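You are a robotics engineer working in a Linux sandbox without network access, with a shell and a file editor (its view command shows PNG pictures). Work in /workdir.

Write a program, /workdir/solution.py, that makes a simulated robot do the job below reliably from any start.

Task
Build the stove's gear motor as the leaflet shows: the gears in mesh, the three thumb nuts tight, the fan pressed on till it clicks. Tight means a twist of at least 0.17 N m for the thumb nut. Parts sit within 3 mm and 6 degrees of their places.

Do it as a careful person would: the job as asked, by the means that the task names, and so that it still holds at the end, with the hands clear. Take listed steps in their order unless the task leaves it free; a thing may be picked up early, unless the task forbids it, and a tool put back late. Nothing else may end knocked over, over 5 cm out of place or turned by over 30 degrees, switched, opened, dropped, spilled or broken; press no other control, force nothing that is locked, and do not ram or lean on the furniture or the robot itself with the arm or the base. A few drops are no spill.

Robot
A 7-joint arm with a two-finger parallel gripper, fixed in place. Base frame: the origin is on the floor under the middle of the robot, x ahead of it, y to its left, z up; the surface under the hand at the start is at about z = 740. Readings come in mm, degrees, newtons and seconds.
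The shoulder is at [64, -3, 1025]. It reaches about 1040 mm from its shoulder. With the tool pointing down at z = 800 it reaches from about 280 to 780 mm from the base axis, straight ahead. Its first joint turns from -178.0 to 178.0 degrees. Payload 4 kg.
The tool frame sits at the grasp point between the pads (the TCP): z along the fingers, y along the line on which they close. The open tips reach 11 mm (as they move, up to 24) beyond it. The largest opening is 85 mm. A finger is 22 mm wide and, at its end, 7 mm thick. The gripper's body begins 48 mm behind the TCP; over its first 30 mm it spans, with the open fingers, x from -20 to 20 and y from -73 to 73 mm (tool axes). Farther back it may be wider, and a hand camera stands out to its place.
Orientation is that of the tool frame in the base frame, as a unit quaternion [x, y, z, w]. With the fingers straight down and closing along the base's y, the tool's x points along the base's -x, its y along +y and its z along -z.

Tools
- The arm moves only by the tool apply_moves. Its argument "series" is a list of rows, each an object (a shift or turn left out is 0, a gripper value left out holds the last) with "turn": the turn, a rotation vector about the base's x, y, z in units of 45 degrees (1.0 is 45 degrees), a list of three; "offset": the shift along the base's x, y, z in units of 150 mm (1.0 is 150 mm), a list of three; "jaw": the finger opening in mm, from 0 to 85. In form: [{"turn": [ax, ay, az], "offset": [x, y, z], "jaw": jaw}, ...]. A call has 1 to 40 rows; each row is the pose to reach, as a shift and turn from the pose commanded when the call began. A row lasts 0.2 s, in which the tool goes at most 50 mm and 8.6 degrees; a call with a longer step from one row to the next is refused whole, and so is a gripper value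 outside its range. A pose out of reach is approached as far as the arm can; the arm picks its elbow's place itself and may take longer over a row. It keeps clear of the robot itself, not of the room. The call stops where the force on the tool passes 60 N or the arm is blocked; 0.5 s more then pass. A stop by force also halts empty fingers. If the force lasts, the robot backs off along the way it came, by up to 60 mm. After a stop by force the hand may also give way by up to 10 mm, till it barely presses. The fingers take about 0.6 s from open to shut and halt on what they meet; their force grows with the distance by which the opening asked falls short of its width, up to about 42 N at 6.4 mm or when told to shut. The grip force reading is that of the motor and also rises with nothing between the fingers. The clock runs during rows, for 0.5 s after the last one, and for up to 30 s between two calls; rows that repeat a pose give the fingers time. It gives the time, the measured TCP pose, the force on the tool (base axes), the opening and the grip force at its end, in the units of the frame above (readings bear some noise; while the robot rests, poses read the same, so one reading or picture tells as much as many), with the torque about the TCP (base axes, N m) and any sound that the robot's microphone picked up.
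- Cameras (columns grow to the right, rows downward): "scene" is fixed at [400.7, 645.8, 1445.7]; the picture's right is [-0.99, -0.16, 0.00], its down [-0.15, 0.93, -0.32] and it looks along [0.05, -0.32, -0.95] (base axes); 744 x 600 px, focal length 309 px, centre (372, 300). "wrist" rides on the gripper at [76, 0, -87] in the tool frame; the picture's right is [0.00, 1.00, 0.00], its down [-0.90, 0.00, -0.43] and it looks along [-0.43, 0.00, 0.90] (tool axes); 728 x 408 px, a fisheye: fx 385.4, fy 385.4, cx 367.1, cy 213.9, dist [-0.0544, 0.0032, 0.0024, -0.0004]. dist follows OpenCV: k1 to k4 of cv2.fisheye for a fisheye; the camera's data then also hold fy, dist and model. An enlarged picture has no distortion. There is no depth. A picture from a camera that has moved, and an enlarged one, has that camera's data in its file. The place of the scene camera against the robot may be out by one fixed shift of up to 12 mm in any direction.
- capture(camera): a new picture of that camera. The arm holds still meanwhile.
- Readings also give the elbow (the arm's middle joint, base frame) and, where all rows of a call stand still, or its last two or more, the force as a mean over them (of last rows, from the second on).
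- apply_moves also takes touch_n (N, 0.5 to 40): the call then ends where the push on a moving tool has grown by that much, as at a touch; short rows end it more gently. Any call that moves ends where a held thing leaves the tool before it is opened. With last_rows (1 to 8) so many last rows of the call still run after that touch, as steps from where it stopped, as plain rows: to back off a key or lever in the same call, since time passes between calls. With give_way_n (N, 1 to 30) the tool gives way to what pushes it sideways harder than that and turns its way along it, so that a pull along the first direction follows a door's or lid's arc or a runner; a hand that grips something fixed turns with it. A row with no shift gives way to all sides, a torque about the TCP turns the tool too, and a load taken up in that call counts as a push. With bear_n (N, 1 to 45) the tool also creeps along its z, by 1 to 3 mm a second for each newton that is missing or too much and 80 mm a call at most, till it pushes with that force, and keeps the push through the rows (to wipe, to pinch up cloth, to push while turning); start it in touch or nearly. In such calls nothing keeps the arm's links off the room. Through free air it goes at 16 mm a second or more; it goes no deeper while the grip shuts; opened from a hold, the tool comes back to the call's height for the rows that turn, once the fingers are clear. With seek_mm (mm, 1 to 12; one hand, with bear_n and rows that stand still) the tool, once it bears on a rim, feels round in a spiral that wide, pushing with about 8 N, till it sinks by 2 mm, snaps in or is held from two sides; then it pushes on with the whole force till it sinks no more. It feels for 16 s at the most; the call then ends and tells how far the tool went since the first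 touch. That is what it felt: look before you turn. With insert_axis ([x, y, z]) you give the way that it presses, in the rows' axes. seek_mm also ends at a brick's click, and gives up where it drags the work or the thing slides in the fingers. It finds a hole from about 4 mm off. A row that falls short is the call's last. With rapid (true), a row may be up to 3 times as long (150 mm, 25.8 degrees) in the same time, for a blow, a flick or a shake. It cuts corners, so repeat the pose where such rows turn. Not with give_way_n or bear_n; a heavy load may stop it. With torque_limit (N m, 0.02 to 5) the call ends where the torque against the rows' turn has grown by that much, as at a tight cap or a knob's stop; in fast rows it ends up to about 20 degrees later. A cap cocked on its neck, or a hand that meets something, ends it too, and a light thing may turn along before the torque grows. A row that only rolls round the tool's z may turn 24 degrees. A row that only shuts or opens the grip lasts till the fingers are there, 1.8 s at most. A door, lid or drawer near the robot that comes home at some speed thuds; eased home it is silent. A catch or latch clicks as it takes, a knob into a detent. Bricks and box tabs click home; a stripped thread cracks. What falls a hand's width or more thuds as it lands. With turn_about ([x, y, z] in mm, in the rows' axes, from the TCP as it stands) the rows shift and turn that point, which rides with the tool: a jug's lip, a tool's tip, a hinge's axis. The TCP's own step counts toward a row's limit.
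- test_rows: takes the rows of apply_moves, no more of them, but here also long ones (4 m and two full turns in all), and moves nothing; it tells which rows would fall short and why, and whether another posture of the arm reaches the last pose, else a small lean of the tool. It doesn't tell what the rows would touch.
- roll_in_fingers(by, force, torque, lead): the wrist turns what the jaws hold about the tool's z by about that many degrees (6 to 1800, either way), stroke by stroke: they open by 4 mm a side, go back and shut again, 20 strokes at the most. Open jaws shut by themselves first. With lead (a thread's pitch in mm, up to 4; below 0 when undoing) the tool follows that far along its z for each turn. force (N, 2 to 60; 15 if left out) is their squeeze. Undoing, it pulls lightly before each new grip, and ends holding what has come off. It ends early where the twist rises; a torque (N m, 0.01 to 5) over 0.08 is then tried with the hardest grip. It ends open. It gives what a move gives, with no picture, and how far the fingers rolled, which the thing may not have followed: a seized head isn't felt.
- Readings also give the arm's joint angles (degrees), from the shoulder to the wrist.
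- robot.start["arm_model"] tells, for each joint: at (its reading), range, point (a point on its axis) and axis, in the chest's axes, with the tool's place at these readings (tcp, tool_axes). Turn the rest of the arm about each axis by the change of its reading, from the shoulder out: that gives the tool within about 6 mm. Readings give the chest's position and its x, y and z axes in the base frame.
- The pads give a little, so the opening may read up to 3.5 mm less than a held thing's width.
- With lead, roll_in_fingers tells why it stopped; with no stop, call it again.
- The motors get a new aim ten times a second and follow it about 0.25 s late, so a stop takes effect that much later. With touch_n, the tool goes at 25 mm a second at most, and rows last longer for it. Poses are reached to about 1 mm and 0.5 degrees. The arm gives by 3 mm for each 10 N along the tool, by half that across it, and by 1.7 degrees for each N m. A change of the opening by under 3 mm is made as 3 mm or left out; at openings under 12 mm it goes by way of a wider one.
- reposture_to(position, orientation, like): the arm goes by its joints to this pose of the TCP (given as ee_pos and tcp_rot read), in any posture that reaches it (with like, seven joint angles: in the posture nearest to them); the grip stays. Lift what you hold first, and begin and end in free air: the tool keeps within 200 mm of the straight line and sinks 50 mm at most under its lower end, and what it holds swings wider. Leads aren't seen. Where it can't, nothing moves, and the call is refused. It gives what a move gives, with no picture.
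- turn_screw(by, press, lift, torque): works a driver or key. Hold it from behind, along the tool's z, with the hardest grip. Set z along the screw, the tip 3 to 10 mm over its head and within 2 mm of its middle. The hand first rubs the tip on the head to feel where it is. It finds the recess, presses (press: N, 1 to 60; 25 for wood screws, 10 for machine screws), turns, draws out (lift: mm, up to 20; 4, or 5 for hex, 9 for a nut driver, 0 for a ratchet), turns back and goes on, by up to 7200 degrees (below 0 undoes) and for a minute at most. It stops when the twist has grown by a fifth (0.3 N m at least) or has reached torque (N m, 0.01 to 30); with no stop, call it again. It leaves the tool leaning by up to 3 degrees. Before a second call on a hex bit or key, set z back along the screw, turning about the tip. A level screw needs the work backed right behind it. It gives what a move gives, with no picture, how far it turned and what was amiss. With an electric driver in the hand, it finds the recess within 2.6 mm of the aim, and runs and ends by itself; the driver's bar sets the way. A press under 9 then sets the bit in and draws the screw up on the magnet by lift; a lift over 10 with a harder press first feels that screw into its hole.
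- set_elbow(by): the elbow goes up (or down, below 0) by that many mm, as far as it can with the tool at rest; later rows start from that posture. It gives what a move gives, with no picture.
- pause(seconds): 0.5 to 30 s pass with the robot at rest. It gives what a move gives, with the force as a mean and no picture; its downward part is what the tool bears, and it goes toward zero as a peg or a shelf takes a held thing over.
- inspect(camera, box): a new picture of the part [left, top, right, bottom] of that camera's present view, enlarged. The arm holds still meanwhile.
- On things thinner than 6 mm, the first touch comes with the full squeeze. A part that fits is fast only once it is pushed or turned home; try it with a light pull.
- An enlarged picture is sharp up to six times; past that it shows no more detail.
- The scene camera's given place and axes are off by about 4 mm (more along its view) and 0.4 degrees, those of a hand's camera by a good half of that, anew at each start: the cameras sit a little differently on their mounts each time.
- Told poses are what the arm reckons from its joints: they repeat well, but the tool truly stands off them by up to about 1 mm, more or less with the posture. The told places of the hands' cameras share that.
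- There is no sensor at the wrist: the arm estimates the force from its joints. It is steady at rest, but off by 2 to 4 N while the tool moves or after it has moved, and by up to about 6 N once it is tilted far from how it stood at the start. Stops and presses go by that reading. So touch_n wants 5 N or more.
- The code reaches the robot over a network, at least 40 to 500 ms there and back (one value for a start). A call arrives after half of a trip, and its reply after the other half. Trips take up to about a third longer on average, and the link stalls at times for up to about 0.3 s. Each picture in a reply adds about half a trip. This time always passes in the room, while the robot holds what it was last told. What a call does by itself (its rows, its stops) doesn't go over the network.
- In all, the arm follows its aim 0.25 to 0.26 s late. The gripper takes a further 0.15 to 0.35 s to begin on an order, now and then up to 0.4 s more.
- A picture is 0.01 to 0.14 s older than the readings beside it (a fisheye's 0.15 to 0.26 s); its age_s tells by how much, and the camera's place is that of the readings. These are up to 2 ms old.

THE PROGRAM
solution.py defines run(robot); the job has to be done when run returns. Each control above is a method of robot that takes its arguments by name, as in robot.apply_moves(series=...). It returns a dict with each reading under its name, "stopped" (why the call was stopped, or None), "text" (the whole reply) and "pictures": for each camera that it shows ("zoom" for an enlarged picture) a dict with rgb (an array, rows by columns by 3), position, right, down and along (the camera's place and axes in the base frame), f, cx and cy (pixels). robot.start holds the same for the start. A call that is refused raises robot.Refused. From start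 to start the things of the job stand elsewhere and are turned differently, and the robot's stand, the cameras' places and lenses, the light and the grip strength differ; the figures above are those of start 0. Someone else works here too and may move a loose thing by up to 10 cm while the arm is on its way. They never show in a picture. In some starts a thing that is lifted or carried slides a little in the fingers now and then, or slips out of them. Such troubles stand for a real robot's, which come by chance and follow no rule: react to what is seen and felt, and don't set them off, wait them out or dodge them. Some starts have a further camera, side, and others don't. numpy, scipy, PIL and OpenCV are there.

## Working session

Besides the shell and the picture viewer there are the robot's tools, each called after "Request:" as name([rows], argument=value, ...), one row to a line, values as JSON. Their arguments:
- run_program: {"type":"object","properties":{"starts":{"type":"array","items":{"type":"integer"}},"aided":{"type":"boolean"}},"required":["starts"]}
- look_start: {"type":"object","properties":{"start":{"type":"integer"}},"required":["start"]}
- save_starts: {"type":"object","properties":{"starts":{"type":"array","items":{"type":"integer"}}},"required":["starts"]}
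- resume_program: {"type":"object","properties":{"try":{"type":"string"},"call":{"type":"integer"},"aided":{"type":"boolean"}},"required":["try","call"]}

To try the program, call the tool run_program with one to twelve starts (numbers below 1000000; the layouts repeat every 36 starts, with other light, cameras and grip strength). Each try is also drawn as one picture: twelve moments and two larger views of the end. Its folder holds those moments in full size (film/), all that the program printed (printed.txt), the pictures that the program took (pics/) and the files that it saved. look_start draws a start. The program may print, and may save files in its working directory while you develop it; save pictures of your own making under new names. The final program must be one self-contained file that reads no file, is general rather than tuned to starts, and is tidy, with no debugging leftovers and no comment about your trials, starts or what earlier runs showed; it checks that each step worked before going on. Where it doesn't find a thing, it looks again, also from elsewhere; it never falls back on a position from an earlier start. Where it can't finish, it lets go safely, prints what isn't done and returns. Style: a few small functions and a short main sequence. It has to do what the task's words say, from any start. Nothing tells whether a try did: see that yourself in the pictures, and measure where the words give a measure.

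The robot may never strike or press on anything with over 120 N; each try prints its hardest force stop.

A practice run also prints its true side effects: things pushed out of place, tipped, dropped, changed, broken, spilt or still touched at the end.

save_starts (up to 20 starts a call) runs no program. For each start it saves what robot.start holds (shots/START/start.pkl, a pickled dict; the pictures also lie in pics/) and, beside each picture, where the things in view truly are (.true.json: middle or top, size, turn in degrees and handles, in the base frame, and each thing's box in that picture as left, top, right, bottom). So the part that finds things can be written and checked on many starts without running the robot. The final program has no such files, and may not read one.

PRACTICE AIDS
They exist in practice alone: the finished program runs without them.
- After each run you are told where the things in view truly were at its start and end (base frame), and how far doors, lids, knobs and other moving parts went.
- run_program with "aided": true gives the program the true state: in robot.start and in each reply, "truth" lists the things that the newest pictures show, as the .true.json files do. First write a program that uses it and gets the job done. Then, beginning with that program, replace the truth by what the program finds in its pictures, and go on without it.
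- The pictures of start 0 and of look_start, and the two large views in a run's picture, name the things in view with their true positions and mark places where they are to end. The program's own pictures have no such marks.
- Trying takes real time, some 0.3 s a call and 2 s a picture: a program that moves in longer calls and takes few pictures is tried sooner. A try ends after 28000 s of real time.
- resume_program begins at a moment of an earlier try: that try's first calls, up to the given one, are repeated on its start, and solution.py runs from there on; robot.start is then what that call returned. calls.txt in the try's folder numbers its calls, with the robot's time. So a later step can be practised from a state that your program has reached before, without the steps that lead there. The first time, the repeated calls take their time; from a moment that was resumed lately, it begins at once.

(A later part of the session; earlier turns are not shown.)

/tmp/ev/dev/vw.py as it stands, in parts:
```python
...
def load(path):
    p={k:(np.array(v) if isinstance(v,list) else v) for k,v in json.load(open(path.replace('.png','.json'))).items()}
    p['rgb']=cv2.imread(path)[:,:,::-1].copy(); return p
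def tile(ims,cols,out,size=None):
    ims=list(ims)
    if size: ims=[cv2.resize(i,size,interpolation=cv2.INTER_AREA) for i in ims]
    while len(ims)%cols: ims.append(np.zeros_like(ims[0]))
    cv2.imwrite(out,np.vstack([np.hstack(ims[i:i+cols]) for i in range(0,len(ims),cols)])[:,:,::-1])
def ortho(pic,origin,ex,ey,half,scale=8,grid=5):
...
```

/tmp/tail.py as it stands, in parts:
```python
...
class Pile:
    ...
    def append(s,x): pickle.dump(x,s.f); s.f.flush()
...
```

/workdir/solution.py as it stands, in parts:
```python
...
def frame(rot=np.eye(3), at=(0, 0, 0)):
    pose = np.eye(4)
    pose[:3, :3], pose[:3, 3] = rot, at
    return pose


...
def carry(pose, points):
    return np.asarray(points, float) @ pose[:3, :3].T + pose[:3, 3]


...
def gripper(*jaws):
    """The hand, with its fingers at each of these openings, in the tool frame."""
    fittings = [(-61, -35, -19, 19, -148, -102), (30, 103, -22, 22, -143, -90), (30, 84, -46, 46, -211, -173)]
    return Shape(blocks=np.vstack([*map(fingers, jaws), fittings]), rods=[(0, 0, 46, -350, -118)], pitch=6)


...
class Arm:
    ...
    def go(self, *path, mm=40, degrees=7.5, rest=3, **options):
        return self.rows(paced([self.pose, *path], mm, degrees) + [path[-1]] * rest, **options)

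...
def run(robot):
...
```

Request:
run_program(starts=[138,141,137,131,118,136,143,112])

```text
start 138: the program ran to its end; ended at 2200 s after 745 calls; force stops 0; side effects: none; picture: runs/032_start138/film.png
truly, at the start (base frame, mm): flanged bush middle [185.0, 529.0, 759.0], turned -36.0 degrees; output gear middle [352.0, 300.0, 781.0], turned -157.0 degrees; brass gear middle [131.0, 402.0, 758.0], turned -121.0 degrees; nylon gear middle [234.0, 308.0, 753.0], turned -127.0 degrees; spacer sleeve middle [208.0, 627.0, 777.0], turned -142.0 degrees; spacer sleeve middle [358.0, 450.0, 777.0], turned -33.0 degrees; spacer sleeve middle [327.0, 193.0, 765.0], turned 117.0 degrees; motor rotor middle [46.0, 538.0, 780.0], turned -25.0 degrees; top plate middle [763.0, 171.0, 775.0], turned -46.0 degrees; motor coil middle [412.0, 156.0, 754.0], turned -82.0 degrees; bearing bridge middle [606.0, 319.0, 759.0], turned -2.0 degrees; thumb nut middle [691.0, 62.0, 759.0], turned -65.0 degrees; thumb nut middle [542.0, -57.0, 747.0], turned 46.0 degrees; thumb nut middle [844.0, 70.0, 759.0], turned -126.0 degrees; cooling fan middle [729.0, -135.0, 750.0], turned 93.0 degrees; peg board middle [286.0, 543.0, 761.0], turned -48.0 degrees
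truly, at the end (base frame, mm): output gear middle [436.0, 357.0, 807.0], turned -146.0 degrees; brass gear middle [461.0, 331.0, 796.0], turned 161.0 degrees; nylon gear middle [487.0, 306.0, 801.0], turned -155.0 degrees; spacer sleeve middle [479.0, 250.0, 789.0], turned 172.0 degrees; spacer sleeve middle [404.0, 387.0, 789.0], turned -4.0 degrees; spacer sleeve middle [542.0, 313.0, 789.0], turned 116.0 degrees; motor rotor middle [510.0, 282.0, 835.0], turned -70.0 degrees; top plate middle [461.0, 331.0, 826.0], turned -45.0 degrees; motor coil middle [521.0, 272.0, 839.0], turned -45.0 degrees; bearing bridge middle [510.0, 281.0, 842.0], turned -45.0 degrees; thumb nut middle [541.0, 313.0, 865.0], turned -116.0 degrees; thumb nut middle [404.0, 388.0, 830.0], turned 65.0 degrees; thumb nut middle [479.0, 251.0, 865.0], turned -92.0 degrees; cooling fan middle [510.0, 282.0, 876.0], turned 133.0 degrees; parts board middle [733.0, 99.0, 752.0], turned -46.0 degrees; gear motor leaflet middle [654.0, 599.0, 873.0], turned -48.0 degrees
the fingers met something at the bridge; looking again
the fingers met something at the bridge; looking again
the fingers met something at the bridge; looking again
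the fingers met something at the bridge; looking again
the fingers met something at the bridge; looking again
a part slipped from the fingers; looking again
a part slipped from the fingers; looking again
the nut lies otherwise than it seemed; looking again
The gear motor is built.

start 141: the program ran to its end; ended at 1745 s after 515 calls; force stops 0; side effects: none; picture: runs/032_start141/film.png
truly, at the start (base frame, mm): flanged bush middle [297.0, 95.0, 747.0], turned 6.0 degrees; output gear middle [424.0, 418.0, 781.0], turned 139.0 degrees; brass gear middle [516.0, 388.0, 758.0], turned -157.0 degrees; nylon gear middle [621.0, 272.0, 753.0], turned -27.0 degrees; spacer sleeve middle [548.0, 158.0, 777.0], turned 38.0 degrees; spacer sleeve middle [604.0, 56.0, 765.0], turned -79.0 degrees; spacer sleeve middle [317.0, 229.0, 765.0], turned -49.0 degrees; motor rotor middle [488.0, 256.0, 792.0], turned -52.0 degrees; top plate middle [590.0, -311.0, 775.0], turned -90.0 degrees; motor coil middle [630.0, -27.0, 754.0], turned -32.0 degrees; bearing bridge middle [463.0, -273.0, 771.0], turned 75.0 degrees; thumb nut middle [422.0, -114.0, 747.0], turned -72.0 degrees; thumb nut middle [444.0, -517.0, 747.0], turned -26.0 degrees; thumb nut middle [508.0, -186.0, 747.0], turned -6.0 degrees; cooling fan middle [390.0, -414.0, 762.0], turned -57.0 degrees; peg board middle [484.0, 222.0, 761.0], turned -85.0 degrees
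truly, at the end (base frame, mm): output gear middle [511.0, -6.0, 806.0], turned 86.0 degrees; brass gear middle [510.0, -42.0, 796.0], turned 96.0 degrees; nylon gear middle [510.0, -79.0, 801.0], turned -50.0 degrees; spacer sleeve middle [510.0, 38.0, 789.0], turned -34.0 degrees; spacer sleeve middle [466.0, -112.0, 789.0], turned -109.0 degrees; motor rotor middle [510.0, -112.0, 835.0], turned -80.0 degrees; top plate middle [511.0, -43.0, 826.0], turned -90.0 degrees; motor coil middle [510.0, -127.0, 839.0], turned -90.0 degrees; bearing bridge middle [510.0, -112.0, 842.0], turned 90.0 degrees; thumb nut middle [466.0, -112.0, 865.0], turned -100.0 degrees; thumb nut middle [510.0, 38.0, 830.0], turned 45.0 degrees; thumb nut middle [554.0, -112.0, 865.0], turned 75.0 degrees; cooling fan middle [510.0, -112.0, 876.0], turned -14.0 degrees; parts board middle [519.0, -342.0, 752.0], turned -90.0 degrees; gear motor leaflet middle [815.0, -92.0, 873.0], turned -87.0 degrees; peg board middle [484.0, 222.0, 761.0], turned -85.0 degrees
The gear motor is built.

start 137: the program ran to its end; ended at 1988 s after 645 calls; force stops 0; side effects: none; picture: runs/032_start137/film.png
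truly, at the start (base frame, mm): flanged bush middle [311.0, 565.0, 747.0], turned 57.0 degrees; output gear middle [276.0, 716.0, 759.0], turned -135.0 degrees; brass gear middle [252.0, 369.0, 758.0], turned -129.0 degrees; nylon gear middle [575.0, 445.0, 753.0], turned 94.0 degrees; spacer sleeve middle [296.0, 436.0, 765.0], turned 4.0 degrees; spacer sleeve middle [230.0, 423.0, 748.0], turned 28.0 degrees; spacer sleeve middle [186.0, 494.0, 777.0], turned -60.0 degrees; motor rotor middle [352.0, 679.0, 780.0], turned 35.0 degrees; top plate middle [693.0, 228.0, 775.0], turned -47.0 degrees; motor coil middle [447.0, 190.0, 754.0], turned -131.0 degrees; bearing bridge middle [322.0, 274.0, 759.0], turned -125.0 degrees; thumb nut middle [783.0, 106.0, 759.0], turned -134.0 degrees; thumb nut middle [731.0, 42.0, 759.0], turned 79.0 degrees; thumb nut middle [768.0, 7.0, 747.0], turned 10.0 degrees; cooling fan middle [588.0, -17.0, 750.0], turned -177.0 degrees; peg board middle [165.0, 577.0, 761.0], turned -60.0 degrees
truly, at the end (base frame, mm): output gear middle [436.0, 428.0, 807.0], turned 13.0 degrees; brass gear middle [461.0, 402.0, 796.0], turned 167.0 degrees; nylon gear middle [487.0, 376.0, 801.0], turned 127.0 degrees; spacer sleeve middle [479.0, 322.0, 789.0], turned -24.0 degrees; spacer sleeve middle [542.0, 384.0, 789.0], turned -100.0 degrees; motor rotor middle [511.0, 353.0, 835.0], turned 21.0 degrees; top plate middle [462.0, 402.0, 826.0], turned -45.0 degrees; motor coil middle [521.0, 343.0, 839.0], turned -45.0 degrees; bearing bridge middle [511.0, 352.0, 842.0], turned -45.0 degrees; thumb nut middle [479.0, 321.0, 865.0], turned -119.0 degrees; thumb nut middle [541.0, 384.0, 865.0], turned 122.0 degrees; thumb nut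 middle [404.0, 458.0, 830.0], turned -10.0 degrees; cooling fan middle [511.0, 353.0, 876.0], turned -134.0 degrees; parts board middle [662.0, 156.0, 752.0], turned -47.0 degrees; gear motor leaflet middle [624.0, 652.0, 873.0], turned -39.0 degrees
a part slipped from the fingers; looking again
the coil does not show in its seat; looking again
The gear motor is built.

start 131: the program ran to its end; ended at 2092 s after 633 calls; force stops 0; side effects: none; picture: runs/032_start131/film.png
truly, at the start (base frame, mm): flanged bush middle [502.0, 583.0, 747.0], turned -137.0 degrees; output gear middle [233.0, 500.0, 792.0], turned 161.0 degrees; brass gear middle [317.0, 395.0, 770.0], turned 22.0 degrees; nylon gear middle [462.0, 270.0, 753.0], turned 89.0 degrees; spacer sleeve middle [364.0, 311.0, 765.0], turned 134.0 degrees; spacer sleeve middle [370.0, 236.0, 765.0], turned -15.0 degrees; spacer sleeve middle [561.0, 553.0, 765.0], turned 45.0 degrees; motor rotor middle [559.0, 239.0, 780.0], turned 139.0 degrees; top plate middle [911.0, 177.0, 775.0], turned -55.0 degrees; motor coil middle [499.0, 164.0, 754.0], turned 68.0 degrees; bearing bridge middle [938.0, -32.0, 759.0], turned 133.0 degrees; thumb nut middle [741.0, -106.0, 747.0], turned 85.0 degrees; thumb nut middle [590.0, 129.0, 747.0], turned 166.0 degrees; thumb nut middle [644.0, 189.0, 747.0], turned 86.0 degrees; cooling fan middle [682.0, 74.0, 750.0], turned 164.0 degrees
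truly, at the end (base frame, mm): output gear middle [577.0, 357.0, 807.0], turned 114.0 degrees; brass gear middle [603.0, 331.0, 796.0], turned -44.0 degrees; nylon gear middle [628.0, 306.0, 801.0], turned 100.0 degrees; spacer sleeve middle [683.0, 313.0, 789.0], turned 120.0 degrees; spacer sleeve middle [620.0, 251.0, 789.0], turned -15.0 degrees; spacer sleeve middle [545.0, 388.0, 789.0], turned 17.0 degrees; motor rotor middle [652.0, 283.0, 835.0], turned 151.0 degrees; top plate middle [603.0, 331.0, 826.0], turned -45.0 degrees; motor coil middle [663.0, 272.0, 839.0], turned -44.0 degrees; bearing bridge middle [652.0, 282.0, 842.0], turned 135.0 degrees; thumb nut middle [546.0, 388.0, 830.0], turned 151.0 degrees; thumb nut middle [683.0, 313.0, 865.0], turned -175.0 degrees; thumb nut middle [621.0, 251.0, 865.0], turned -168.0 degrees; cooling fan middle [652.0, 283.0, 876.0], turned 180.0 degrees; parts board middle [870.0, 111.0, 752.0], turned -55.0 degrees; gear motor leaflet middle [848.0, 569.0, 873.0], turned -44.0 degrees
a part slipped from the fingers; looking again
the fingers met something at the bridge; looking again
the fingers met something at the bridge; looking again
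the nut is not where it was; looking again
The gear motor is built.

start 118: the program ran to its end; ended at 1994 s after 614 calls; force stops 0; side effects: none; picture: runs/032_start118/film.png
truly, at the start (base frame, mm): flanged bush middle [146.0, 494.0, 747.0], turned 102.0 degrees; output gear middle [387.0, 281.0, 781.0], turned -65.0 degrees; brass gear middle [470.0, 495.0, 770.0], turned 62.0 degrees; nylon gear middle [483.0, 209.0, 753.0], turned -4.0 degrees; spacer sleeve middle [178.0, 438.0, 765.0], turned 63.0 degrees; spacer sleeve middle [409.0, 176.0, 765.0], turned 126.0 degrees; spacer sleeve middle [326.0, 493.0, 777.0], turned 45.0 degrees; motor rotor middle [233.0, 337.0, 780.0], turned 118.0 degrees; top plate middle [857.0, 161.0, 775.0], turned -54.0 degrees; motor coil middle [617.0, 116.0, 758.0], turned -104.0 degrees; bearing bridge middle [834.0, -122.0, 750.0], turned -90.0 degrees; thumb nut middle [640.0, -63.0, 747.0], turned 161.0 degrees; thumb nut middle [826.0, 48.0, 759.0], turned -177.0 degrees; thumb nut middle [708.0, 131.0, 759.0], turned -131.0 degrees; cooling fan middle [921.0, -24.0, 757.0], turned -174.0 degrees
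truly, at the end (base frame, mm): output gear middle [542.0, 321.0, 807.0], turned -75.0 degrees; brass gear middle [567.0, 296.0, 796.0], turned 13.0 degrees; nylon gear middle [593.0, 270.0, 801.0], turned 18.0 degrees; spacer sleeve middle [585.0, 216.0, 789.0], turned 3.0 degrees; spacer sleeve middle [511.0, 353.0, 789.0], turned 96.0 degrees; spacer sleeve middle [648.0, 278.0, 789.0], turned 16.0 degrees; motor rotor middle [616.0, 247.0, 835.0], turned 102.0 degrees; top plate middle [567.0, 295.0, 826.0], turned -45.0 degrees; motor coil middle [625.0, 236.0, 839.0], turned -45.0 degrees; bearing bridge middle [616.0, 247.0, 842.0], turned 135.0 degrees; thumb nut middle [510.0, 352.0, 830.0], turned -173.0 degrees; thumb nut middle [647.0, 278.0, 865.0], turned -131.0 degrees; thumb nut middle [585.0, 215.0, 865.0], turned -132.0 degrees; cooling fan middle [616.0, 247.0, 876.0], turned -45.0 degrees; parts board middle [817.0, 94.0, 752.0], turned -54.0 degrees; gear motor leaflet middle [674.0, 556.0, 873.0], turned -44.0 degrees
The gear motor is built.

start 136: the program ran to its end; ended at 1868 s after 545 calls; force stops 0; side effects: none; picture: runs/032_start136/film.png
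truly, at the start (base frame, mm): flanged bush middle [544.0, 482.0, 759.0], turned 141.0 degrees; output gear middle [415.0, 575.0, 781.0], turned -94.0 degrees; brass gear middle [680.0, 551.0, 758.0], turned -121.0 degrees; nylon gear middle [352.0, 315.0, 753.0], turned 68.0 degrees; spacer sleeve middle [385.0, 475.0, 765.0], turned 90.0 degrees; spacer sleeve middle [513.0, 553.0, 777.0], turned -130.0 degrees; spacer sleeve middle [420.0, 656.0, 765.0], turned -55.0 degrees; motor rotor middle [701.0, 221.0, 780.0], turned -65.0 degrees; top plate middle [620.0, -41.0, 775.0], turned -85.0 degrees; motor coil middle [649.0, 140.0, 764.0], turned 25.0 degrees; bearing bridge middle [378.0, -64.0, 750.0], turned 2.0 degrees; thumb nut middle [371.0, 65.0, 747.0], turned 37.0 degrees; thumb nut middle [498.0, -98.0, 759.0], turned 127.0 degrees; thumb nut middle [401.0, -269.0, 747.0], turned 163.0 degrees; cooling fan middle [441.0, -163.0, 762.0], turned 110.0 degrees; peg board middle [525.0, 482.0, 761.0], turned -92.0 degrees
truly, at the end (base frame, mm): output gear middle [560.0, 244.0, 807.0], turned -115.0 degrees; brass gear middle [560.0, 208.0, 796.0], turned -110.0 degrees; nylon gear middle [560.0, 171.0, 801.0], turned 34.0 degrees; spacer sleeve middle [516.0, 138.0, 789.0], turned -101.0 degrees; motor rotor middle [560.0, 138.0, 835.0], turned -80.0 degrees; top plate middle [560.0, 207.0, 826.0], turned -90.0 degrees; motor coil middle [560.0, 124.0, 839.0], turned -90.0 degrees; bearing bridge middle [560.0, 138.0, 842.0], turned 90.0 degrees; thumb nut middle [516.0, 138.0, 865.0], turned 20.0 degrees; thumb nut middle [604.0, 138.0, 865.0], turned 156.0 degrees; thumb nut middle [560.0, 288.0, 830.0], turned -124.0 degrees; cooling fan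 middle [560.0, 138.0, 876.0], turned 165.0 degrees; parts board middle [551.0, -78.0, 752.0], turned -85.0 degrees; gear motor leaflet middle [853.0, 96.0, 873.0], turned -90.0 degrees; peg board middle [525.0, 482.0, 761.0], turned -92.0 degrees
a part slipped from the fingers; looking again
the fan is not where it was; looking again
The gear motor is built.

start 143: the program ran to its end; ended at 2079 s after 704 calls; force stops 0; side effects: none; picture: runs/032_start143/film.png
truly, at the start (base frame, mm): flanged bush middle [313.0, 651.0, 747.0], turned 0.0 degrees; output gear middle [497.0, 468.0, 781.0], turned -32.0 degrees; brass gear middle [248.0, 522.0, 770.0], turned 82.0 degrees; nylon gear middle [175.0, 348.0, 753.0], turned -159.0 degrees; spacer sleeve middle [145.0, 596.0, 777.0], turned 83.0 degrees; spacer sleeve middle [122.0, 504.0, 777.0], turned 56.0 degrees; spacer sleeve middle [363.0, 304.0, 765.0], turned 45.0 degrees; motor rotor middle [356.0, 167.0, 780.0], turned -139.0 degrees; top plate middle [735.0, 98.0, 775.0], turned -43.0 degrees; motor coil middle [634.0, 280.0, 762.0], turned -30.0 degrees; bearing bridge middle [516.0, 67.0, 766.0], turned 100.0 degrees; thumb nut middle [825.0, 162.0, 747.0], turned -10.0 degrees; thumb nut middle [834.0, -7.0, 759.0], turned -15.0 degrees; thumb nut middle [631.0, -158.0, 747.0], turned 86.0 degrees; cooling fan middle [773.0, -103.0, 762.0], turned 24.0 degrees
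truly, at the end (base frame, mm): output gear middle [471.0, 322.0, 806.0], turned -29.0 degrees; brass gear middle [496.0, 295.0, 796.0], turned -11.0 degrees; nylon gear middle [522.0, 270.0, 801.0], turned 157.0 degrees; spacer sleeve middle [514.0, 215.0, 789.0], turned 42.0 degrees; spacer sleeve middle [576.0, 277.0, 789.0], turned -3.0 degrees; spacer sleeve middle [439.0, 352.0, 789.0], turned -1.0 degrees; motor rotor middle [546.0, 247.0, 835.0], turned -112.0 degrees; top plate middle [497.0, 295.0, 826.0], turned -45.0 degrees; motor coil middle [557.0, 236.0, 839.0], turned -45.0 degrees; bearing bridge middle [546.0, 246.0, 842.0], turned 135.0 degrees; thumb nut middle [515.0, 215.0, 865.0], turned 22.0 degrees; thumb nut middle [577.0, 278.0, 865.0], turned 14.0 degrees; thumb nut middle [440.0, 352.0, 830.0], turned -32.0 degrees; cooling fan middle [546.0, 247.0, 876.0], turned 59.0 degrees; parts board middle [709.0, 24.0, 752.0], turned -43.0 degrees; gear motor leaflet middle [628.0, 583.0, 873.0], turned -51.0 degrees
a part slipped from the fingers; looking again
a part slipped from the fingers; looking again
The gear motor is built.

start 112: the program ran to its end; ended at 1853 s after 567 calls; force stops 0; side effects: none; picture: runs/032_start112/film.png
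truly, at the start (base frame, mm): flanged bush middle [565.0, 29.0, 747.0], turned 121.0 degrees; output gear middle [565.0, -304.0, 792.0], turned 106.0 degrees; brass gear middle [767.0, -108.0, 758.0], turned 105.0 degrees; nylon gear middle [699.0, -265.0, 753.0], turned -39.0 degrees; spacer sleeve middle [395.0, -118.0, 765.0], turned -40.0 degrees; spacer sleeve middle [492.0, -51.0, 765.0], turned 91.0 degrees; spacer sleeve middle [348.0, -280.0, 765.0], turned 14.0 degrees; motor rotor middle [373.0, -168.0, 780.0], turned -58.0 degrees; top plate middle [222.0, -674.0, 775.0], turned -144.0 degrees; motor coil middle [449.0, -489.0, 761.0], turned -37.0 degrees; bearing bridge middle [252.0, -294.0, 759.0], turned -107.0 degrees; thumb nut middle [154.0, -439.0, 747.0], turned -166.0 degrees; thumb nut middle [62.0, -726.0, 759.0], turned 156.0 degrees; thumb nut middle [59.0, -447.0, 747.0], turned -15.0 degrees; cooling fan middle [-17.0, -598.0, 762.0], turned 93.0 degrees; peg board middle [584.0, -154.0, 761.0], turned -135.0 degrees
truly, at the end (base frame, mm): output gear middle [427.0, -365.0, 807.0], turned 85.0 degrees; brass gear middle [402.0, -390.0, 796.0], turned 10.0 degrees; nylon gear middle [376.0, -416.0, 801.0], turned -60.0 degrees; motor rotor middle [352.0, -440.0, 835.0], turned -62.0 degrees; top plate middle [401.0, -391.0, 826.0], turned -135.0 degrees; motor coil middle [342.0, -450.0, 839.0], turned -135.0 degrees; bearing bridge middle [352.0, -440.0, 842.0], turned -135.0 degrees; thumb nut middle [321.0, -408.0, 865.0], turned -166.0 degrees; thumb nut middle [458.0, -334.0, 830.0], turned -148.0 degrees; thumb nut middle [384.0, -471.0, 865.0], turned 15.0 degrees; cooling fan middle [352.0, -440.0, 876.0], turned 137.0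 degrees; gear motor leaflet middle [591.0, -649.0, 873.0], turned -139.0 degrees; parts board middle [154.0, -634.0, 752.0], turned -144.0 degrees; peg board middle [584.0, -154.0, 761.0], turned -135.0 degrees
The gear motor is built.
```

```bash
cd /workdir; ls runs/032_start138 runs/032_start138/film; ls runs/032_start138/pics | wc -l; cat runs/032_start138/printed.txt; grep -v "apply_moves$\|inspect$" runs/032_start138/calls.txt | head -30
```

```text
runs/032_start138:
calls.txt
film
film.png
pics
printed.txt
solution.py

runs/032_start138/film:
00_0s.png
01_65s.png
02_98s.png
03_189s.png
04_309s.png
05_460s.png
06_710s.png
07_926s.png
08_1140s.png
09_1495s.png
10_1777s.png
11_2200s.png
240
the fingers met something at the bridge; looking again
the fingers met something at the bridge; looking again
the fingers met something at the bridge; looking again
the fingers met something at the bridge; looking again
the fingers met something at the bridge; looking again
a part slipped from the fingers; looking again
a part slipped from the fingers; looking again
the nut lies otherwise than it seemed; looking again
The gear motor is built.
1 7.9 s reposture_to
577 1383.1 s roll_in_fingers
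578 1442.7 s roll_in_fingers
579 1495.0 s roll_in_fingers
631 1665.7 s roll_in_fingers
632 1738.1 s roll_in_fingers
633 1777.3 s roll_in_fingers
701 2004.2 s roll_in_fingers
702 2077.3 s roll_in_fingers
703 2116.8 s roll_in_fingers
```

View /workdir/runs/032_start112/film.png

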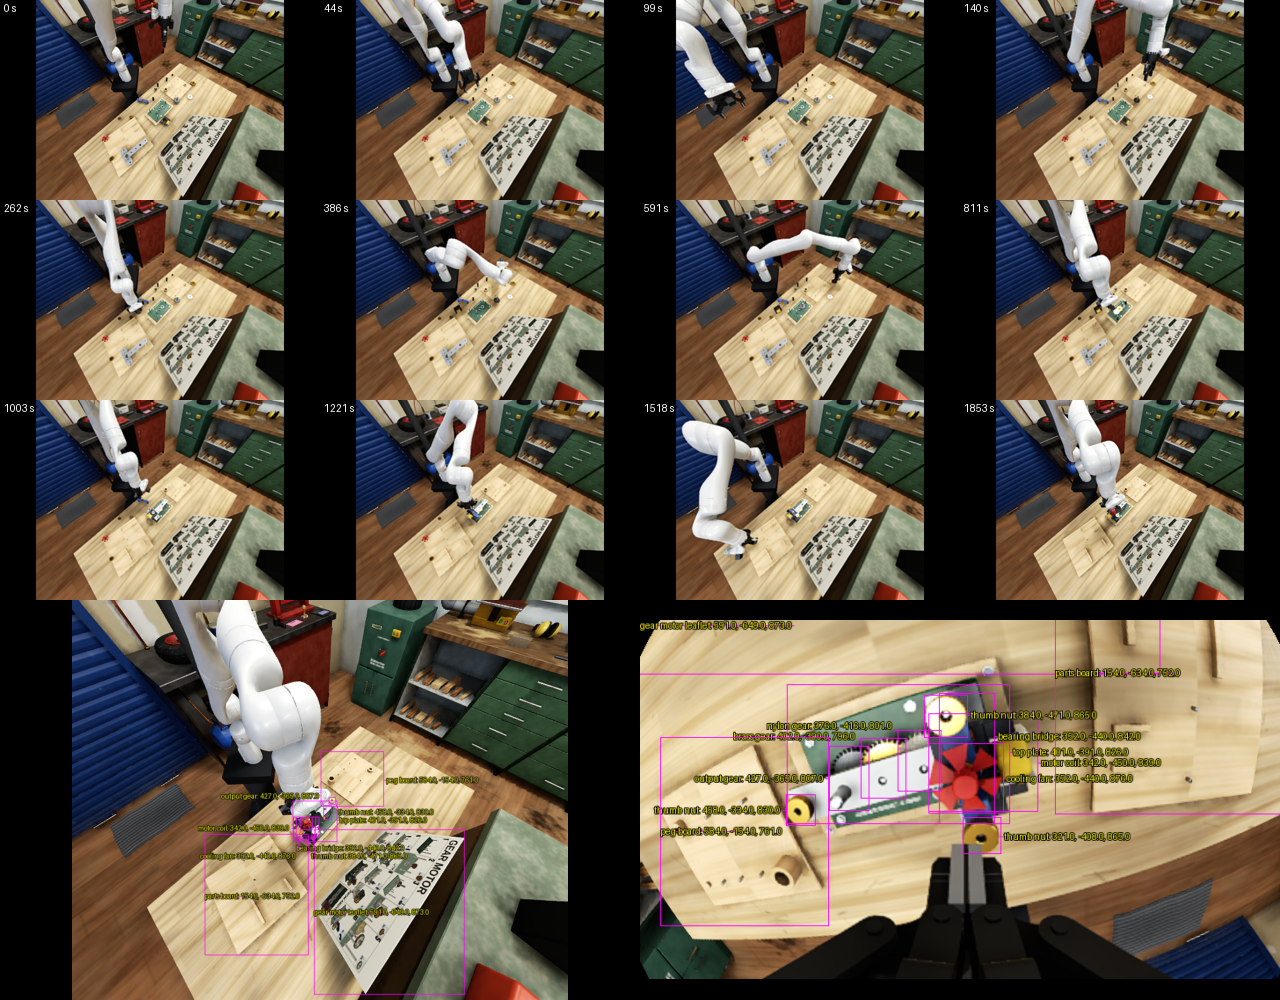

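```bash
cd /workdir; ls runs/032_start138/pics | grep png | tr '\n' ' ' | cut -c1-2200; python - <<'E'
import json,glob
for f in sorted(glob.glob('/workdir/runs/032_start138/pics/*.json'))[20:70]:
    d=json.load(open(f)); print(f.split('/')[-1],[round(x) for x in d['position']],[round(x,2) for x in d['along']])
E
```

```text
000_scene.png 000_wrist.png 006_zoom.png 011_zoom.png 016_zoom.png 021_zoom.png 026_zoom.png 032_zoom.png 037_zoom.png 042_zoom.png 047_zoom.png 052_zoom.png 057_zoom.png 062_zoom.png 067_zoom.png 072_zoom.png 077_zoom.png 082_zoom.png 086_zoom.png 091_zoom.png 096_zoom.png 101_zoom.png 105_zoom.png 110_zoom.png 120_zoom.png 125_zoom.png 129_zoom.png 134_zoom.png 152_zoom.png 157_zoom.png 161_zoom.png 166_zoom.png 175_zoom.png 180_zoom.png 184_zoom.png 189_zoom.png 198_zoom.png 202_zoom.png 206_zoom.png 211_zoom.png 220_zoom.png 224_zoom.png 228_zoom.png 233_zoom.png 241_zoom.png 246_zoom.png 250_zoom.png 255_zoom.png 267_zoom.png 290_zoom.png 294_zoom.png 306_zoom.png 313_zoom.png 318_zoom.png 329_zoom.png 339_zoom.png 343_zoom.png 351_zoom.png 358_zoom.png 362_zoom.png 369_zoom.png 377_zoom.png 381_zoom.png 388_zoom.png 397_zoom.png 401_zoom.png 409_zoom.png 417_zoom.png 421_zoom.png 430_zoom.png 437_zoom.png 441_zoom.png 450_zoom.png 457_zoom.png 461_zoom.png 473_zoom.png 480_zoom.png 484_zoom.png 495_zoom.png 502_zoom.png 506_zoom.png 522_zoom.png 526_zoom.png 530_zoom.png 534_zoom.png 547_zoom.png 551_zoom.png 555_zoom.png 559_zoom.png 576_zoom.png 580_zoom.png 584_zoom.png 588_zoom.png 607_zoom.png 611_zoom.png 615_zoom.png 619_zoom.png 627_zoom.png 641_zoom.png 645_zoom.png 660_zoom.png 664_zoom.png 668_zoom.png 673_zoom.png 684_zoom.png 698_zoom.png 702_zoom.png 708_zoom.png 712_zoom.png 716_zoom.png 721_zoom.png 737_zoom.png 741_zoom.png 745_zoom.png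 749_zoom.png 757_zoom.png 771_zoom.png 775_zoom.png 786_zoom.png 807_zoom.png 
096_zoom.json [528, 403, 1130] [-0.34, 0.12, -0.93]
101_zoom.json [148, 736, 1134] [0.14, -0.25, -0.96]
105_zoom.json [341, 592, 1130] [-0.33, 0.1, -0.94]
110_zoom.json [608, 394, 904] [-0.01, -0.43, -0.9]
120_zoom.json [587, 426, 1060] [-0.03, -0.51, -0.86]
125_zoom.json [520, 248, 1060] [0.33, 0.4, -0.85]
129_zoom.json [708, 280, 1060] [-0.51, 0.08, -0.85]
134_zoom.json [403, 354, 937] [-0.29, -0.31, -0.9]
152_zoom.json [225, 321, 998] [0.34, -0.35, -0.87]
157_zoom.json [320, 157, 998] [-0.12, 0.49, -0.86]
161_zoom.json [415, 321, 997] [-0.46, -0.3, -0.84]
166_zoom.json [604, 242, 903] [0.01, 0.43, -0.9]
175_zoom.json [502, 282, 1060] [0.51, 0.07, -0.85]
180_zoom.json [689, 248, 1060] [-0.45, 0.22, -0.86]
184_zoom.json [625, 426, 1060] [-0.19, -0.48, -0.86]
189_zoom.json [608, 393, 903] [-0.01, -0.43, -0.9]
198_zoom.json [568, 215, 1060] [-0.02, 0.38, -0.92]
202_zoom.json [693, 324, 1069] [-0.45, -0.09, -0.89]
206_zoom.json [534, 402, 1060] [0.18, -0.44, -0.88]
211_zoom.json [604, 241, 903] [0.01, 0.43, -0.9]
220_zoom.json [661, 222, 1059] [-0.35, 0.34, -0.87]
224_zoom.json [660, 413, 1060] [-0.31, -0.44, -0.84]
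228_zoom.json [496, 318, 1059] [0.35, -0.15, -0.92]
233_zoom.json [607, 393, 903] [-0.01, -0.43, -0.9]
241_zoom.json [713, 299, 1060] [-0.53, 0.02, -0.85]
246_zoom.json [569, 420, 1060] [0.03, -0.49, -0.87]
250_zoom.json [534, 233, 1060] [0.23, 0.46, -0.86]
255_zoom.json [205, 602, 896] [-0.12, -0.42, -0.9]
267_zoom.json [511, 356, 904] [-0.43, -0.0, -0.9]
290_zoom.json [512, 356, 906] [-0.43, -0.0, -0.9]
294_zoom.json [369, 324, 937] [-0.28, -0.33, -0.9]
306_zoom.json [488, 408, 935] [-0.3, -0.3, -0.9]
313_zoom.json [489, 409, 937] [-0.3, -0.31, -0.9]
318_zoom.json [152, 474, 900] [-0.12, -0.42, -0.9]
329_zoom.json [535, 311, 964] [-0.42, 0.11, -0.9]
339_zoom.json [538, 323, 936] [-0.43, 0.03, -0.9]
343_zoom.json [272, 373, 892] [-0.21, -0.38, -0.9]
351_zoom.json [552, 343, 962] [-0.37, -0.22, -0.9]
358_zoom.json [553, 343, 943] [-0.38, -0.22, -0.9]
362_zoom.json [396, 514, 928] [-0.21, -0.37, -0.9]
369_zoom.json [405, 462, 990] [-0.0, -0.43, -0.9]
377_zoom.json [405, 463, 939] [-0.01, -0.43, -0.9]
381_zoom.json [392, 231, 916] [-0.37, -0.22, -0.9]
388_zoom.json [607, 350, 1025] [-0.37, -0.22, -0.9]
397_zoom.json [608, 350, 939] [-0.37, -0.22, -0.9]
401_zoom.json [228, 699, 927] [-0.11, -0.42, -0.9]
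409_zoom.json [545, 287, 1025] [-0.37, -0.22, -0.9]
417_zoom.json [544, 287, 939] [-0.37, -0.22, -0.9]
421_zoom.json [822, 108, 917] [-0.21, 0.22, -0.95]
430_zoom.json [525, 265, 994] [-0.22, 0.22, -0.95]
```

```bash
cd /workdir; ls runs/007_start11 runs/007_start11/pics | tr '\n' ' '; echo; sed -n '/^def run/,$p' runs/007_start11/solution.py | head -50; head -30 runs/007_start11/printed.txt; cat dev/vw.py | head -30
```

```text
runs/007_start11: calls.txt film film.png pics printed.txt solution.py  runs/007_start11/pics: 000_scene.json 000_scene.png 000_wrist.json 000_wrist.png 017_wrist.json 017_wrist.png 021_wrist.json 021_wrist.png 024_wrist.json 024_wrist.png 
def run(robot):
    a=Arm(robot)
    sc=robot.start['pictures']['scene']
    P=np.array([450,-50,1000.]); 
    ray_=unit(P-sc['position'])
    # gripper portraits
    az=np.degrees(np.arctan2(ray_[1],ray_[0]))
    zt=unit(np.array([0,0,-1.])-ray_*(-ray_[2]))
    for nm,y in (('side',ray_),('front',np.cross(zt,ray_))):
        for sg in (1,-1):
            R=np.column_stack([np.cross(sg*y,zt),sg*y,zt]); p=P+zt*100
            q=ik(p,R)
            if q is not None: break
        else: print('no',nm); continue
        repose(a,p,R,q)
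        for jaw in (85,30,0):
            a.go(jaw=jaw,hold=5)
            d=P-sc['position']; u=sc['cx']+sc['f']*(d@sc['right'])/(d@sc['along']); v=sc['cy']+sc['f']*(d@sc['down'])/(d@sc['along'])
            robot.inspect(camera='scene',box=[int(u-70),int(v-60),int(u+70),int(v+60)])
            print(nm,jaw,a.last['ee_pos'],a.last['tcp_rot'],a.last['grip_width'],a.last['grasp_force'])
            if nm=='front': robot.capture(camera='wrist')
    a.go(jaw=85,hold=3)
    seen=set()
    for t in robot.start['truth']:
        n=t['name']
        if n not in('top plate','motor coil','bearing bridge','thumb nut','cooling fan') or n in seen: continue
        seen.add(n)
        c=np.array(t['centre']); h=max(t['size'])*0.6+5
        az=np.degrees(np.arctan2(c[1],c[0]))
        for daz,el,d in ((0,89,270),(0,55,250),(90,30,250),(-90,30,250),(160,25,250),(-140,45,250)):
            lp=look_pose(c,d,az+daz,el)
            if lp is None or not repose(a,*lp): print('skip',n,daz,el); continue
            zoom_at(a,c,h)
            print(n,daz,el)
[  9.  34.   0. 100.  33.  76. 127.] [  9.  34.   0. 101.  34.  76. 127.] [ 0.1 -0.2 -0.3] 15.9
side 85 [419.9, -109.4, 925.1] [0.217, 0.909, -0.346, -0.081] 85.0 0.2
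side 30 [419.9, -109.4, 925.1] [0.217, 0.909, -0.346, -0.081] 29.7 0.0
side 0 [419.9, -109.4, 925.1] [0.217, 0.909, -0.346, -0.081] 0.0 35.1
[  9.  34.   0. 100.  33.  76.  37.] [ 12.  34.   4. 100.  32.  75.  38.] [-0.5  0.3 -0.4] 29.4
front 85 [419.2, -108.7, 925.0] [0.796, 0.489, -0.305, 0.186] 84.7 0.0
front 30 [419.2, -108.7, 925.0] [0.796, 0.489, -0.305, 0.186] 30.1 0.1
front 0 [419.2, -108.7, 925.0] [0.796, 0.489, -0.305, 0.186] 0.0 34.9
[-74.  30.   0.  93.  -5.  32.  10.] [-74.  30.   1.  93.  -6.  32.  11.] [ 0.2  0.9 -0.4] 45.5
top plate 0 89
skip top plate 0 55
[-48.  61.   0.  47.  32.  85.  64.] [-46.  62.   5.  47.  28.  84.  66.] [ 0.7 -0.4 -0.3] 51.3
top plate 90 30
[-96.  72.   0.  24. -31. 101. -63.] [-93.  72.  16.  25. -45. 103. -60.] [-0.5 -0.1 -0.3] 61.9
top plate -90 30
[-59.  30.   0. 125. 123.  21.  33.] [-81.  34. -30. 124. 111.  36.  49.] [ 0.8 -0.2  0.4] 73.0
top plate 160 25
[ -87.   38.    0.   86.  -22.   49. -107.] [ -85.   38.    4.   85.  -25.   50. -105.] [-0.6  0.2  0.6] 85.5
top plate -140 45
[-99.  19.   0. 117. -12.  20.  20.] [-103.   20.   -4.  117.   -8.   20.   17.] [ 0.1  0.2 -0.2] 94.5
motor coil 0 89
[-95.  50.   0.  60.   1.  80.   5.] [-94.  50.   2.  60.  -0.  80.   6.] [-0.   0.3 -0.1] 100.5
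motor coil 0 55
[-66.  48.   0.  82.  34.  69.  49.] [-63.  48.   7.  82.  29.  68.  53.] [ 0.1  0.4 -0.6] 106.3
motor coil 90 30
[-123.   55.    0.   66.  -28.   81.  -46.] [-122.   54.    2.   67.  -30.   81.  -45.] [0.  0.3 0. ] 115.4
motor coil -90 30
[-58.  38.   0. 138. 101.  46.  59.] [-77.  41. -26. 137. 100.  62.  63.] [ 0.4  0.1 -0. ] 126.0
motor coil 160 25
[-115.   28.    0.  109.  -29.   38.  -92.] [-121.   29.   -9.  109.  -22.   36.  -99.] [ 0.1 -0.5 -0.2] 139.2
"dev helpers: load pictures, draw"
import json,glob,sys,os
import numpy as np, cv2
def load(path):
    p={k:(np.array(v) if isinstance(v,list) else v) for k,v in json.load(open(path.replace('.png','.json'))).items()}
    p['rgb']=cv2.imread(path)[:,:,::-1].copy(); return p
def tile(ims,cols,out,size=None):
    ims=list(ims)
    if size: ims=[cv2.resize(i,size,interpolation=cv2.INTER_AREA) for i in ims]
    while len(ims)%cols: ims.append(np.zeros_like(ims[0]))
    cv2.imwrite(out,np.vstack([np.hstack(ims[i:i+cols]) for i in range(0,len(ims),cols)])[:,:,::-1])
def ortho(pic,origin,ex,ey,half,scale=8,grid=5):
    "rectify picture on plane origin+ex*u+ey*v; half=(hu,hv) mm"
    u=np.arange(-half[0]*scale,half[0]*scale+1)/scale; v=np.arange(half[1]*scale,-half[1]*scale-1,-1)/scale
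    P=np.array(origin)+u[None,:,None]*np.array(ex)+v[:,None,None]*np.array(ey)-pic['position']
    z=P@pic['along']; mx=pic['cx']+pic['f']*(P@pic['right'])/z-0.5; my=pic['cy']+pic['f']*(P@pic['down'])/z-0.5
    im=cv2.remap(pic['rgb'],mx.astype('f4'),my.astype('f4'),cv2.INTER_LINEAR)
    if grid:
        o=im.copy()
        for k in np.arange(-1000,1000,grid):
            if abs(k)<=half[0]:
                x=int(round((k+half[0])*scale)); cv2.line(o,(x,0),(x,o.shape[0]),(0,160,255),1)
                if k%(2*grid)==0: cv2.putText(im,str(k),(x+1,10),0,0.35,(255,0,255),1);cv2.putText(o,str(k),(x+1,10),0,0.35,(255,0,255),1)
            if abs(k)<=half[1]:
                y=int(round((half[1]-k)*scale)); cv2.line(o,(0,y),(o.shape[1],y),(0,160,255),1)
                if k%(2*grid)==0: cv2.putText(im,str(k),(1,y-1),0,0.35,(255,0,255),1);cv2.putText(o,str(k),(1,y-1),0,0.35,(255,0,255),1)
        im=cv2.addWeighted(im,0.65,o,0.35,0)
    return im
```

```bash
cd /workdir; df -h . | tail -1; python - <<'E'
s=open('runs/007_start11/solution.py').read()
a=s.index("    a.go(jaw=85,hold=3)\n    seen=set()")
s=s[:a]+"    import pickle; pickle.dump(OUT,open('portraits.pkl','wb'))\n"
s=s.replace("for jaw in (85,30,0):","for jaw in (85,55,30,15,0):").replace("            robot.inspect(camera='scene',box=[int(u-70),int(v-60),int(u+70),int(v+60)])","            z=robot.inspect(camera='scene',box=[int(u-70),int(v-60),int(u+70),int(v+60)])['pictures']['zoom']; OUT.append((nm,jaw,dict(z),a.last['ee_pos'],a.last['tcp_rot']))").replace("            if nm=='front': robot.capture(camera='wrist')\n","").replace("def run(robot):","OUT=[]\ndef run(robot):")
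open('solution.py','w').write(s)
E
tail -24 solution.py
```

```text
/dev/vda        252G   10G   72G  13% /
    r=a.r.inspect(camera='wrist',box=[int(max(0,u-w)),int(max(0,v-w)),int(min(728,u+w)),int(min(408,v+w))])
    return r['pictures']['zoom']
OUT=[]
def run(robot):
    a=Arm(robot)
    sc=robot.start['pictures']['scene']
    P=np.array([450,-50,1000.]); 
    ray_=unit(P-sc['position'])
    # gripper portraits
    az=np.degrees(np.arctan2(ray_[1],ray_[0]))
    zt=unit(np.array([0,0,-1.])-ray_*(-ray_[2]))
    for nm,y in (('side',ray_),('front',np.cross(zt,ray_))):
        for sg in (1,-1):
            R=np.column_stack([np.cross(sg*y,zt),sg*y,zt]); p=P+zt*100
            q=ik(p,R)
            if q is not None: break
        else: print('no',nm); continue
        repose(a,p,R,q)
        for jaw in (85,55,30,15,0):
            a.go(jaw=jaw,hold=5)
            d=P-sc['position']; u=sc['cx']+sc['f']*(d@sc['right'])/(d@sc['along']); v=sc['cy']+sc['f']*(d@sc['down'])/(d@sc['along'])
            z=robot.inspect(camera='scene',box=[int(u-70),int(v-60),int(u+70),int(v+60)])['pictures']['zoom']; OUT.append((nm,jaw,dict(z),a.last['ee_pos'],a.last['tcp_rot']))
            print(nm,jaw,a.last['ee_pos'],a.last['tcp_rot'],a.last['grip_width'],a.last['grasp_force'])
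    import pickle; pickle.dump(OUT,open('portraits.pkl','wb'))
```

Request:
run_program(starts=[11], aided=true)

```text
start 11: the program ran to its end; ended at 46 s after 25 calls; force stops 0; side effects: none; picture: runs/033_start11/film.png
truly, at the start (base frame, mm): flanged bush middle [686.0, -7.0, 747.0], turned 140.0 degrees; output gear middle [576.0, -394.0, 781.0], turned -73.0 degrees; brass gear middle [415.0, -110.0, 759.0], turned 28.0 degrees; nylon gear middle [414.0, -500.0, 756.0], turned -82.0 degrees; spacer sleeve middle [704.0, -218.0, 765.0], turned -51.0 degrees; spacer sleeve middle [537.0, -449.0, 765.0], turned 157.0 degrees; spacer sleeve middle [490.0, -75.0, 777.0], turned -85.0 degrees; motor rotor middle [628.0, -339.0, 780.0], turned -136.0 degrees; top plate middle [249.0, -602.0, 775.0], turned -133.0 degrees; motor coil middle [2.0, -510.0, 754.0], turned 44.0 degrees; bearing bridge middle [145.0, -477.0, 771.0], turned -98.0 degrees; thumb nut middle [52.0, -452.0, 747.0], turned 35.0 degrees; thumb nut middle [79.0, -722.0, 747.0], turned 107.0 degrees; thumb nut middle [-48.0, -610.0, 747.0], turned -54.0 degrees; cooling fan middle [219.0, -404.0, 757.0], turned 93.0 degrees; peg board middle [565.0, -136.0, 761.0], turned -139.0 degrees
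truly, at the end (base frame, mm): flanged bush middle [686.0, -7.0, 747.0], turned 140.0 degrees; output gear middle [576.0, -394.0, 781.0], turned -73.0 degrees; brass gear middle [415.0, -110.0, 759.0], turned 28.0 degrees; nylon gear middle [414.0, -500.0, 756.0], turned -82.0 degrees; spacer sleeve middle [704.0, -218.0, 765.0], turned -51.0 degrees; spacer sleeve middle [537.0, -449.0, 765.0], turned 157.0 degrees; spacer sleeve middle [490.0, -75.0, 777.0], turned -85.0 degrees; motor rotor middle [628.0, -339.0, 780.0], turned -136.0 degrees; top plate middle [249.0, -602.0, 775.0], turned -133.0 degrees; motor coil middle [2.0, -510.0, 754.0], turned 44.0 degrees; bearing bridge middle [145.0, -477.0, 771.0], turned -98.0 degrees; thumb nut middle [52.0, -452.0, 747.0], turned 35.0 degrees; thumb nut middle [79.0, -722.0, 747.0], turned 107.0 degrees; thumb nut middle [-48.0, -610.0, 747.0], turned -54.0 degrees; cooling fan middle [219.0, -404.0, 757.0], turned 93.0 degrees; peg board middle [565.0, -136.0, 761.0], turned -139.0 degrees
[  9.  34.   0. 100.  33.  76. 127.] [  9.  34.  -0. 100.  34.  76. 127.] [-0.5  0.1  0.5] 15.9
side 85 [419.4, -108.9, 925.9] [0.217, 0.909, -0.346, -0.084] 85.0 0.1
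side 55 [419.5, -108.9, 925.9] [0.217, 0.909, -0.346, -0.084] 55.3 0.0
side 30 [419.4, -108.9, 925.9] [0.217, 0.909, -0.346, -0.084] 30.4 0.1
side 15 [419.4, -108.9, 925.9] [0.217, 0.909, -0.346, -0.084] 15.0 0.0
side 0 [419.4, -108.9, 925.9] [0.217, 0.909, -0.346, -0.084] 0.0 32.4
[  9.  34.   0. 100.  33.  76.  37.] [ 12.  34.   4. 100.  32.  76.  38.] [-0.1  0.2 -0.2] 34.1
front 85 [419.7, -108.8, 925.5] [0.798, 0.485, -0.304, 0.188] 84.7 0.1
front 55 [419.7, -108.8, 925.5] [0.798, 0.485, -0.304, 0.188] 54.9 0.1
front 30 [419.7, -108.8, 925.5] [0.798, 0.485, -0.304, 0.188] 30.1 0.1
front 15 [419.7, -108.8, 925.5] [0.798, 0.485, -0.304, 0.188] 14.7 0.1
front 0 [419.7, -108.8, 925.5] [0.798, 0.485, -0.304, 0.188] 0.0 34.8
```

```bash
cd /workdir; cp dev/final_v1.py solution.py; cat > dev/t45.py <<'E'
exec(open('dev/ds.py').read())
exec(open('dev/vw.py').read())
P=pickle.load(open('runs/033_start11/portraits.pkl','rb')); ims={'side':[],'front':[]}
OFF={'side':(float(sys.argv[1]),float(sys.argv[2])),'front':(float(sys.argv[3]),float(sys.argv[4]))} if len(sys.argv)>4 else {'side':(0,0),'front':(0,0)}
for nm,jaw,z,p,q in P:
    T=frame(Rotation.from_quat(q).as_matrix(),p); pic={k:(np.array(v) if isinstance(v,(list,tuple)) else v) for k,v in z.items()}
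    i=0 if nm=='side' else 1; ex=T[:3,i]; ey=-T[:3,2]; sc=3.2; half=(110,105); c=80
    o=carry(T,(0,0,-c))+ex*OFF[nm][0]+ey*OFF[nm][1]
    im=ortho(pic,o,ex,ey,half,sc,10); im=(255*(im/255.)**0.6).astype('u1')
    h=gripper(jaw)
    f=lambda u,w:(int((u+half[0])*sc),int((half[1]+w+c)*sc))
    for b in h.blocks: cv2.rectangle(im,f(b[i,0],b[2,0]),f(b[i,1],b[2,1]),(255,0,0),1)
    for x,y,r,z0,z1 in h.rods: cv2.rectangle(im,f(-r,z0),f(r,z1),(255,0,0),1)
    ims[nm].append(im)
tile([ims['front'][0],ims['front'][2],ims['front'][4],ims['side'][2]],2,'view/portrait.png')
E
python dev/t45.py
```

```text
(no output)
```

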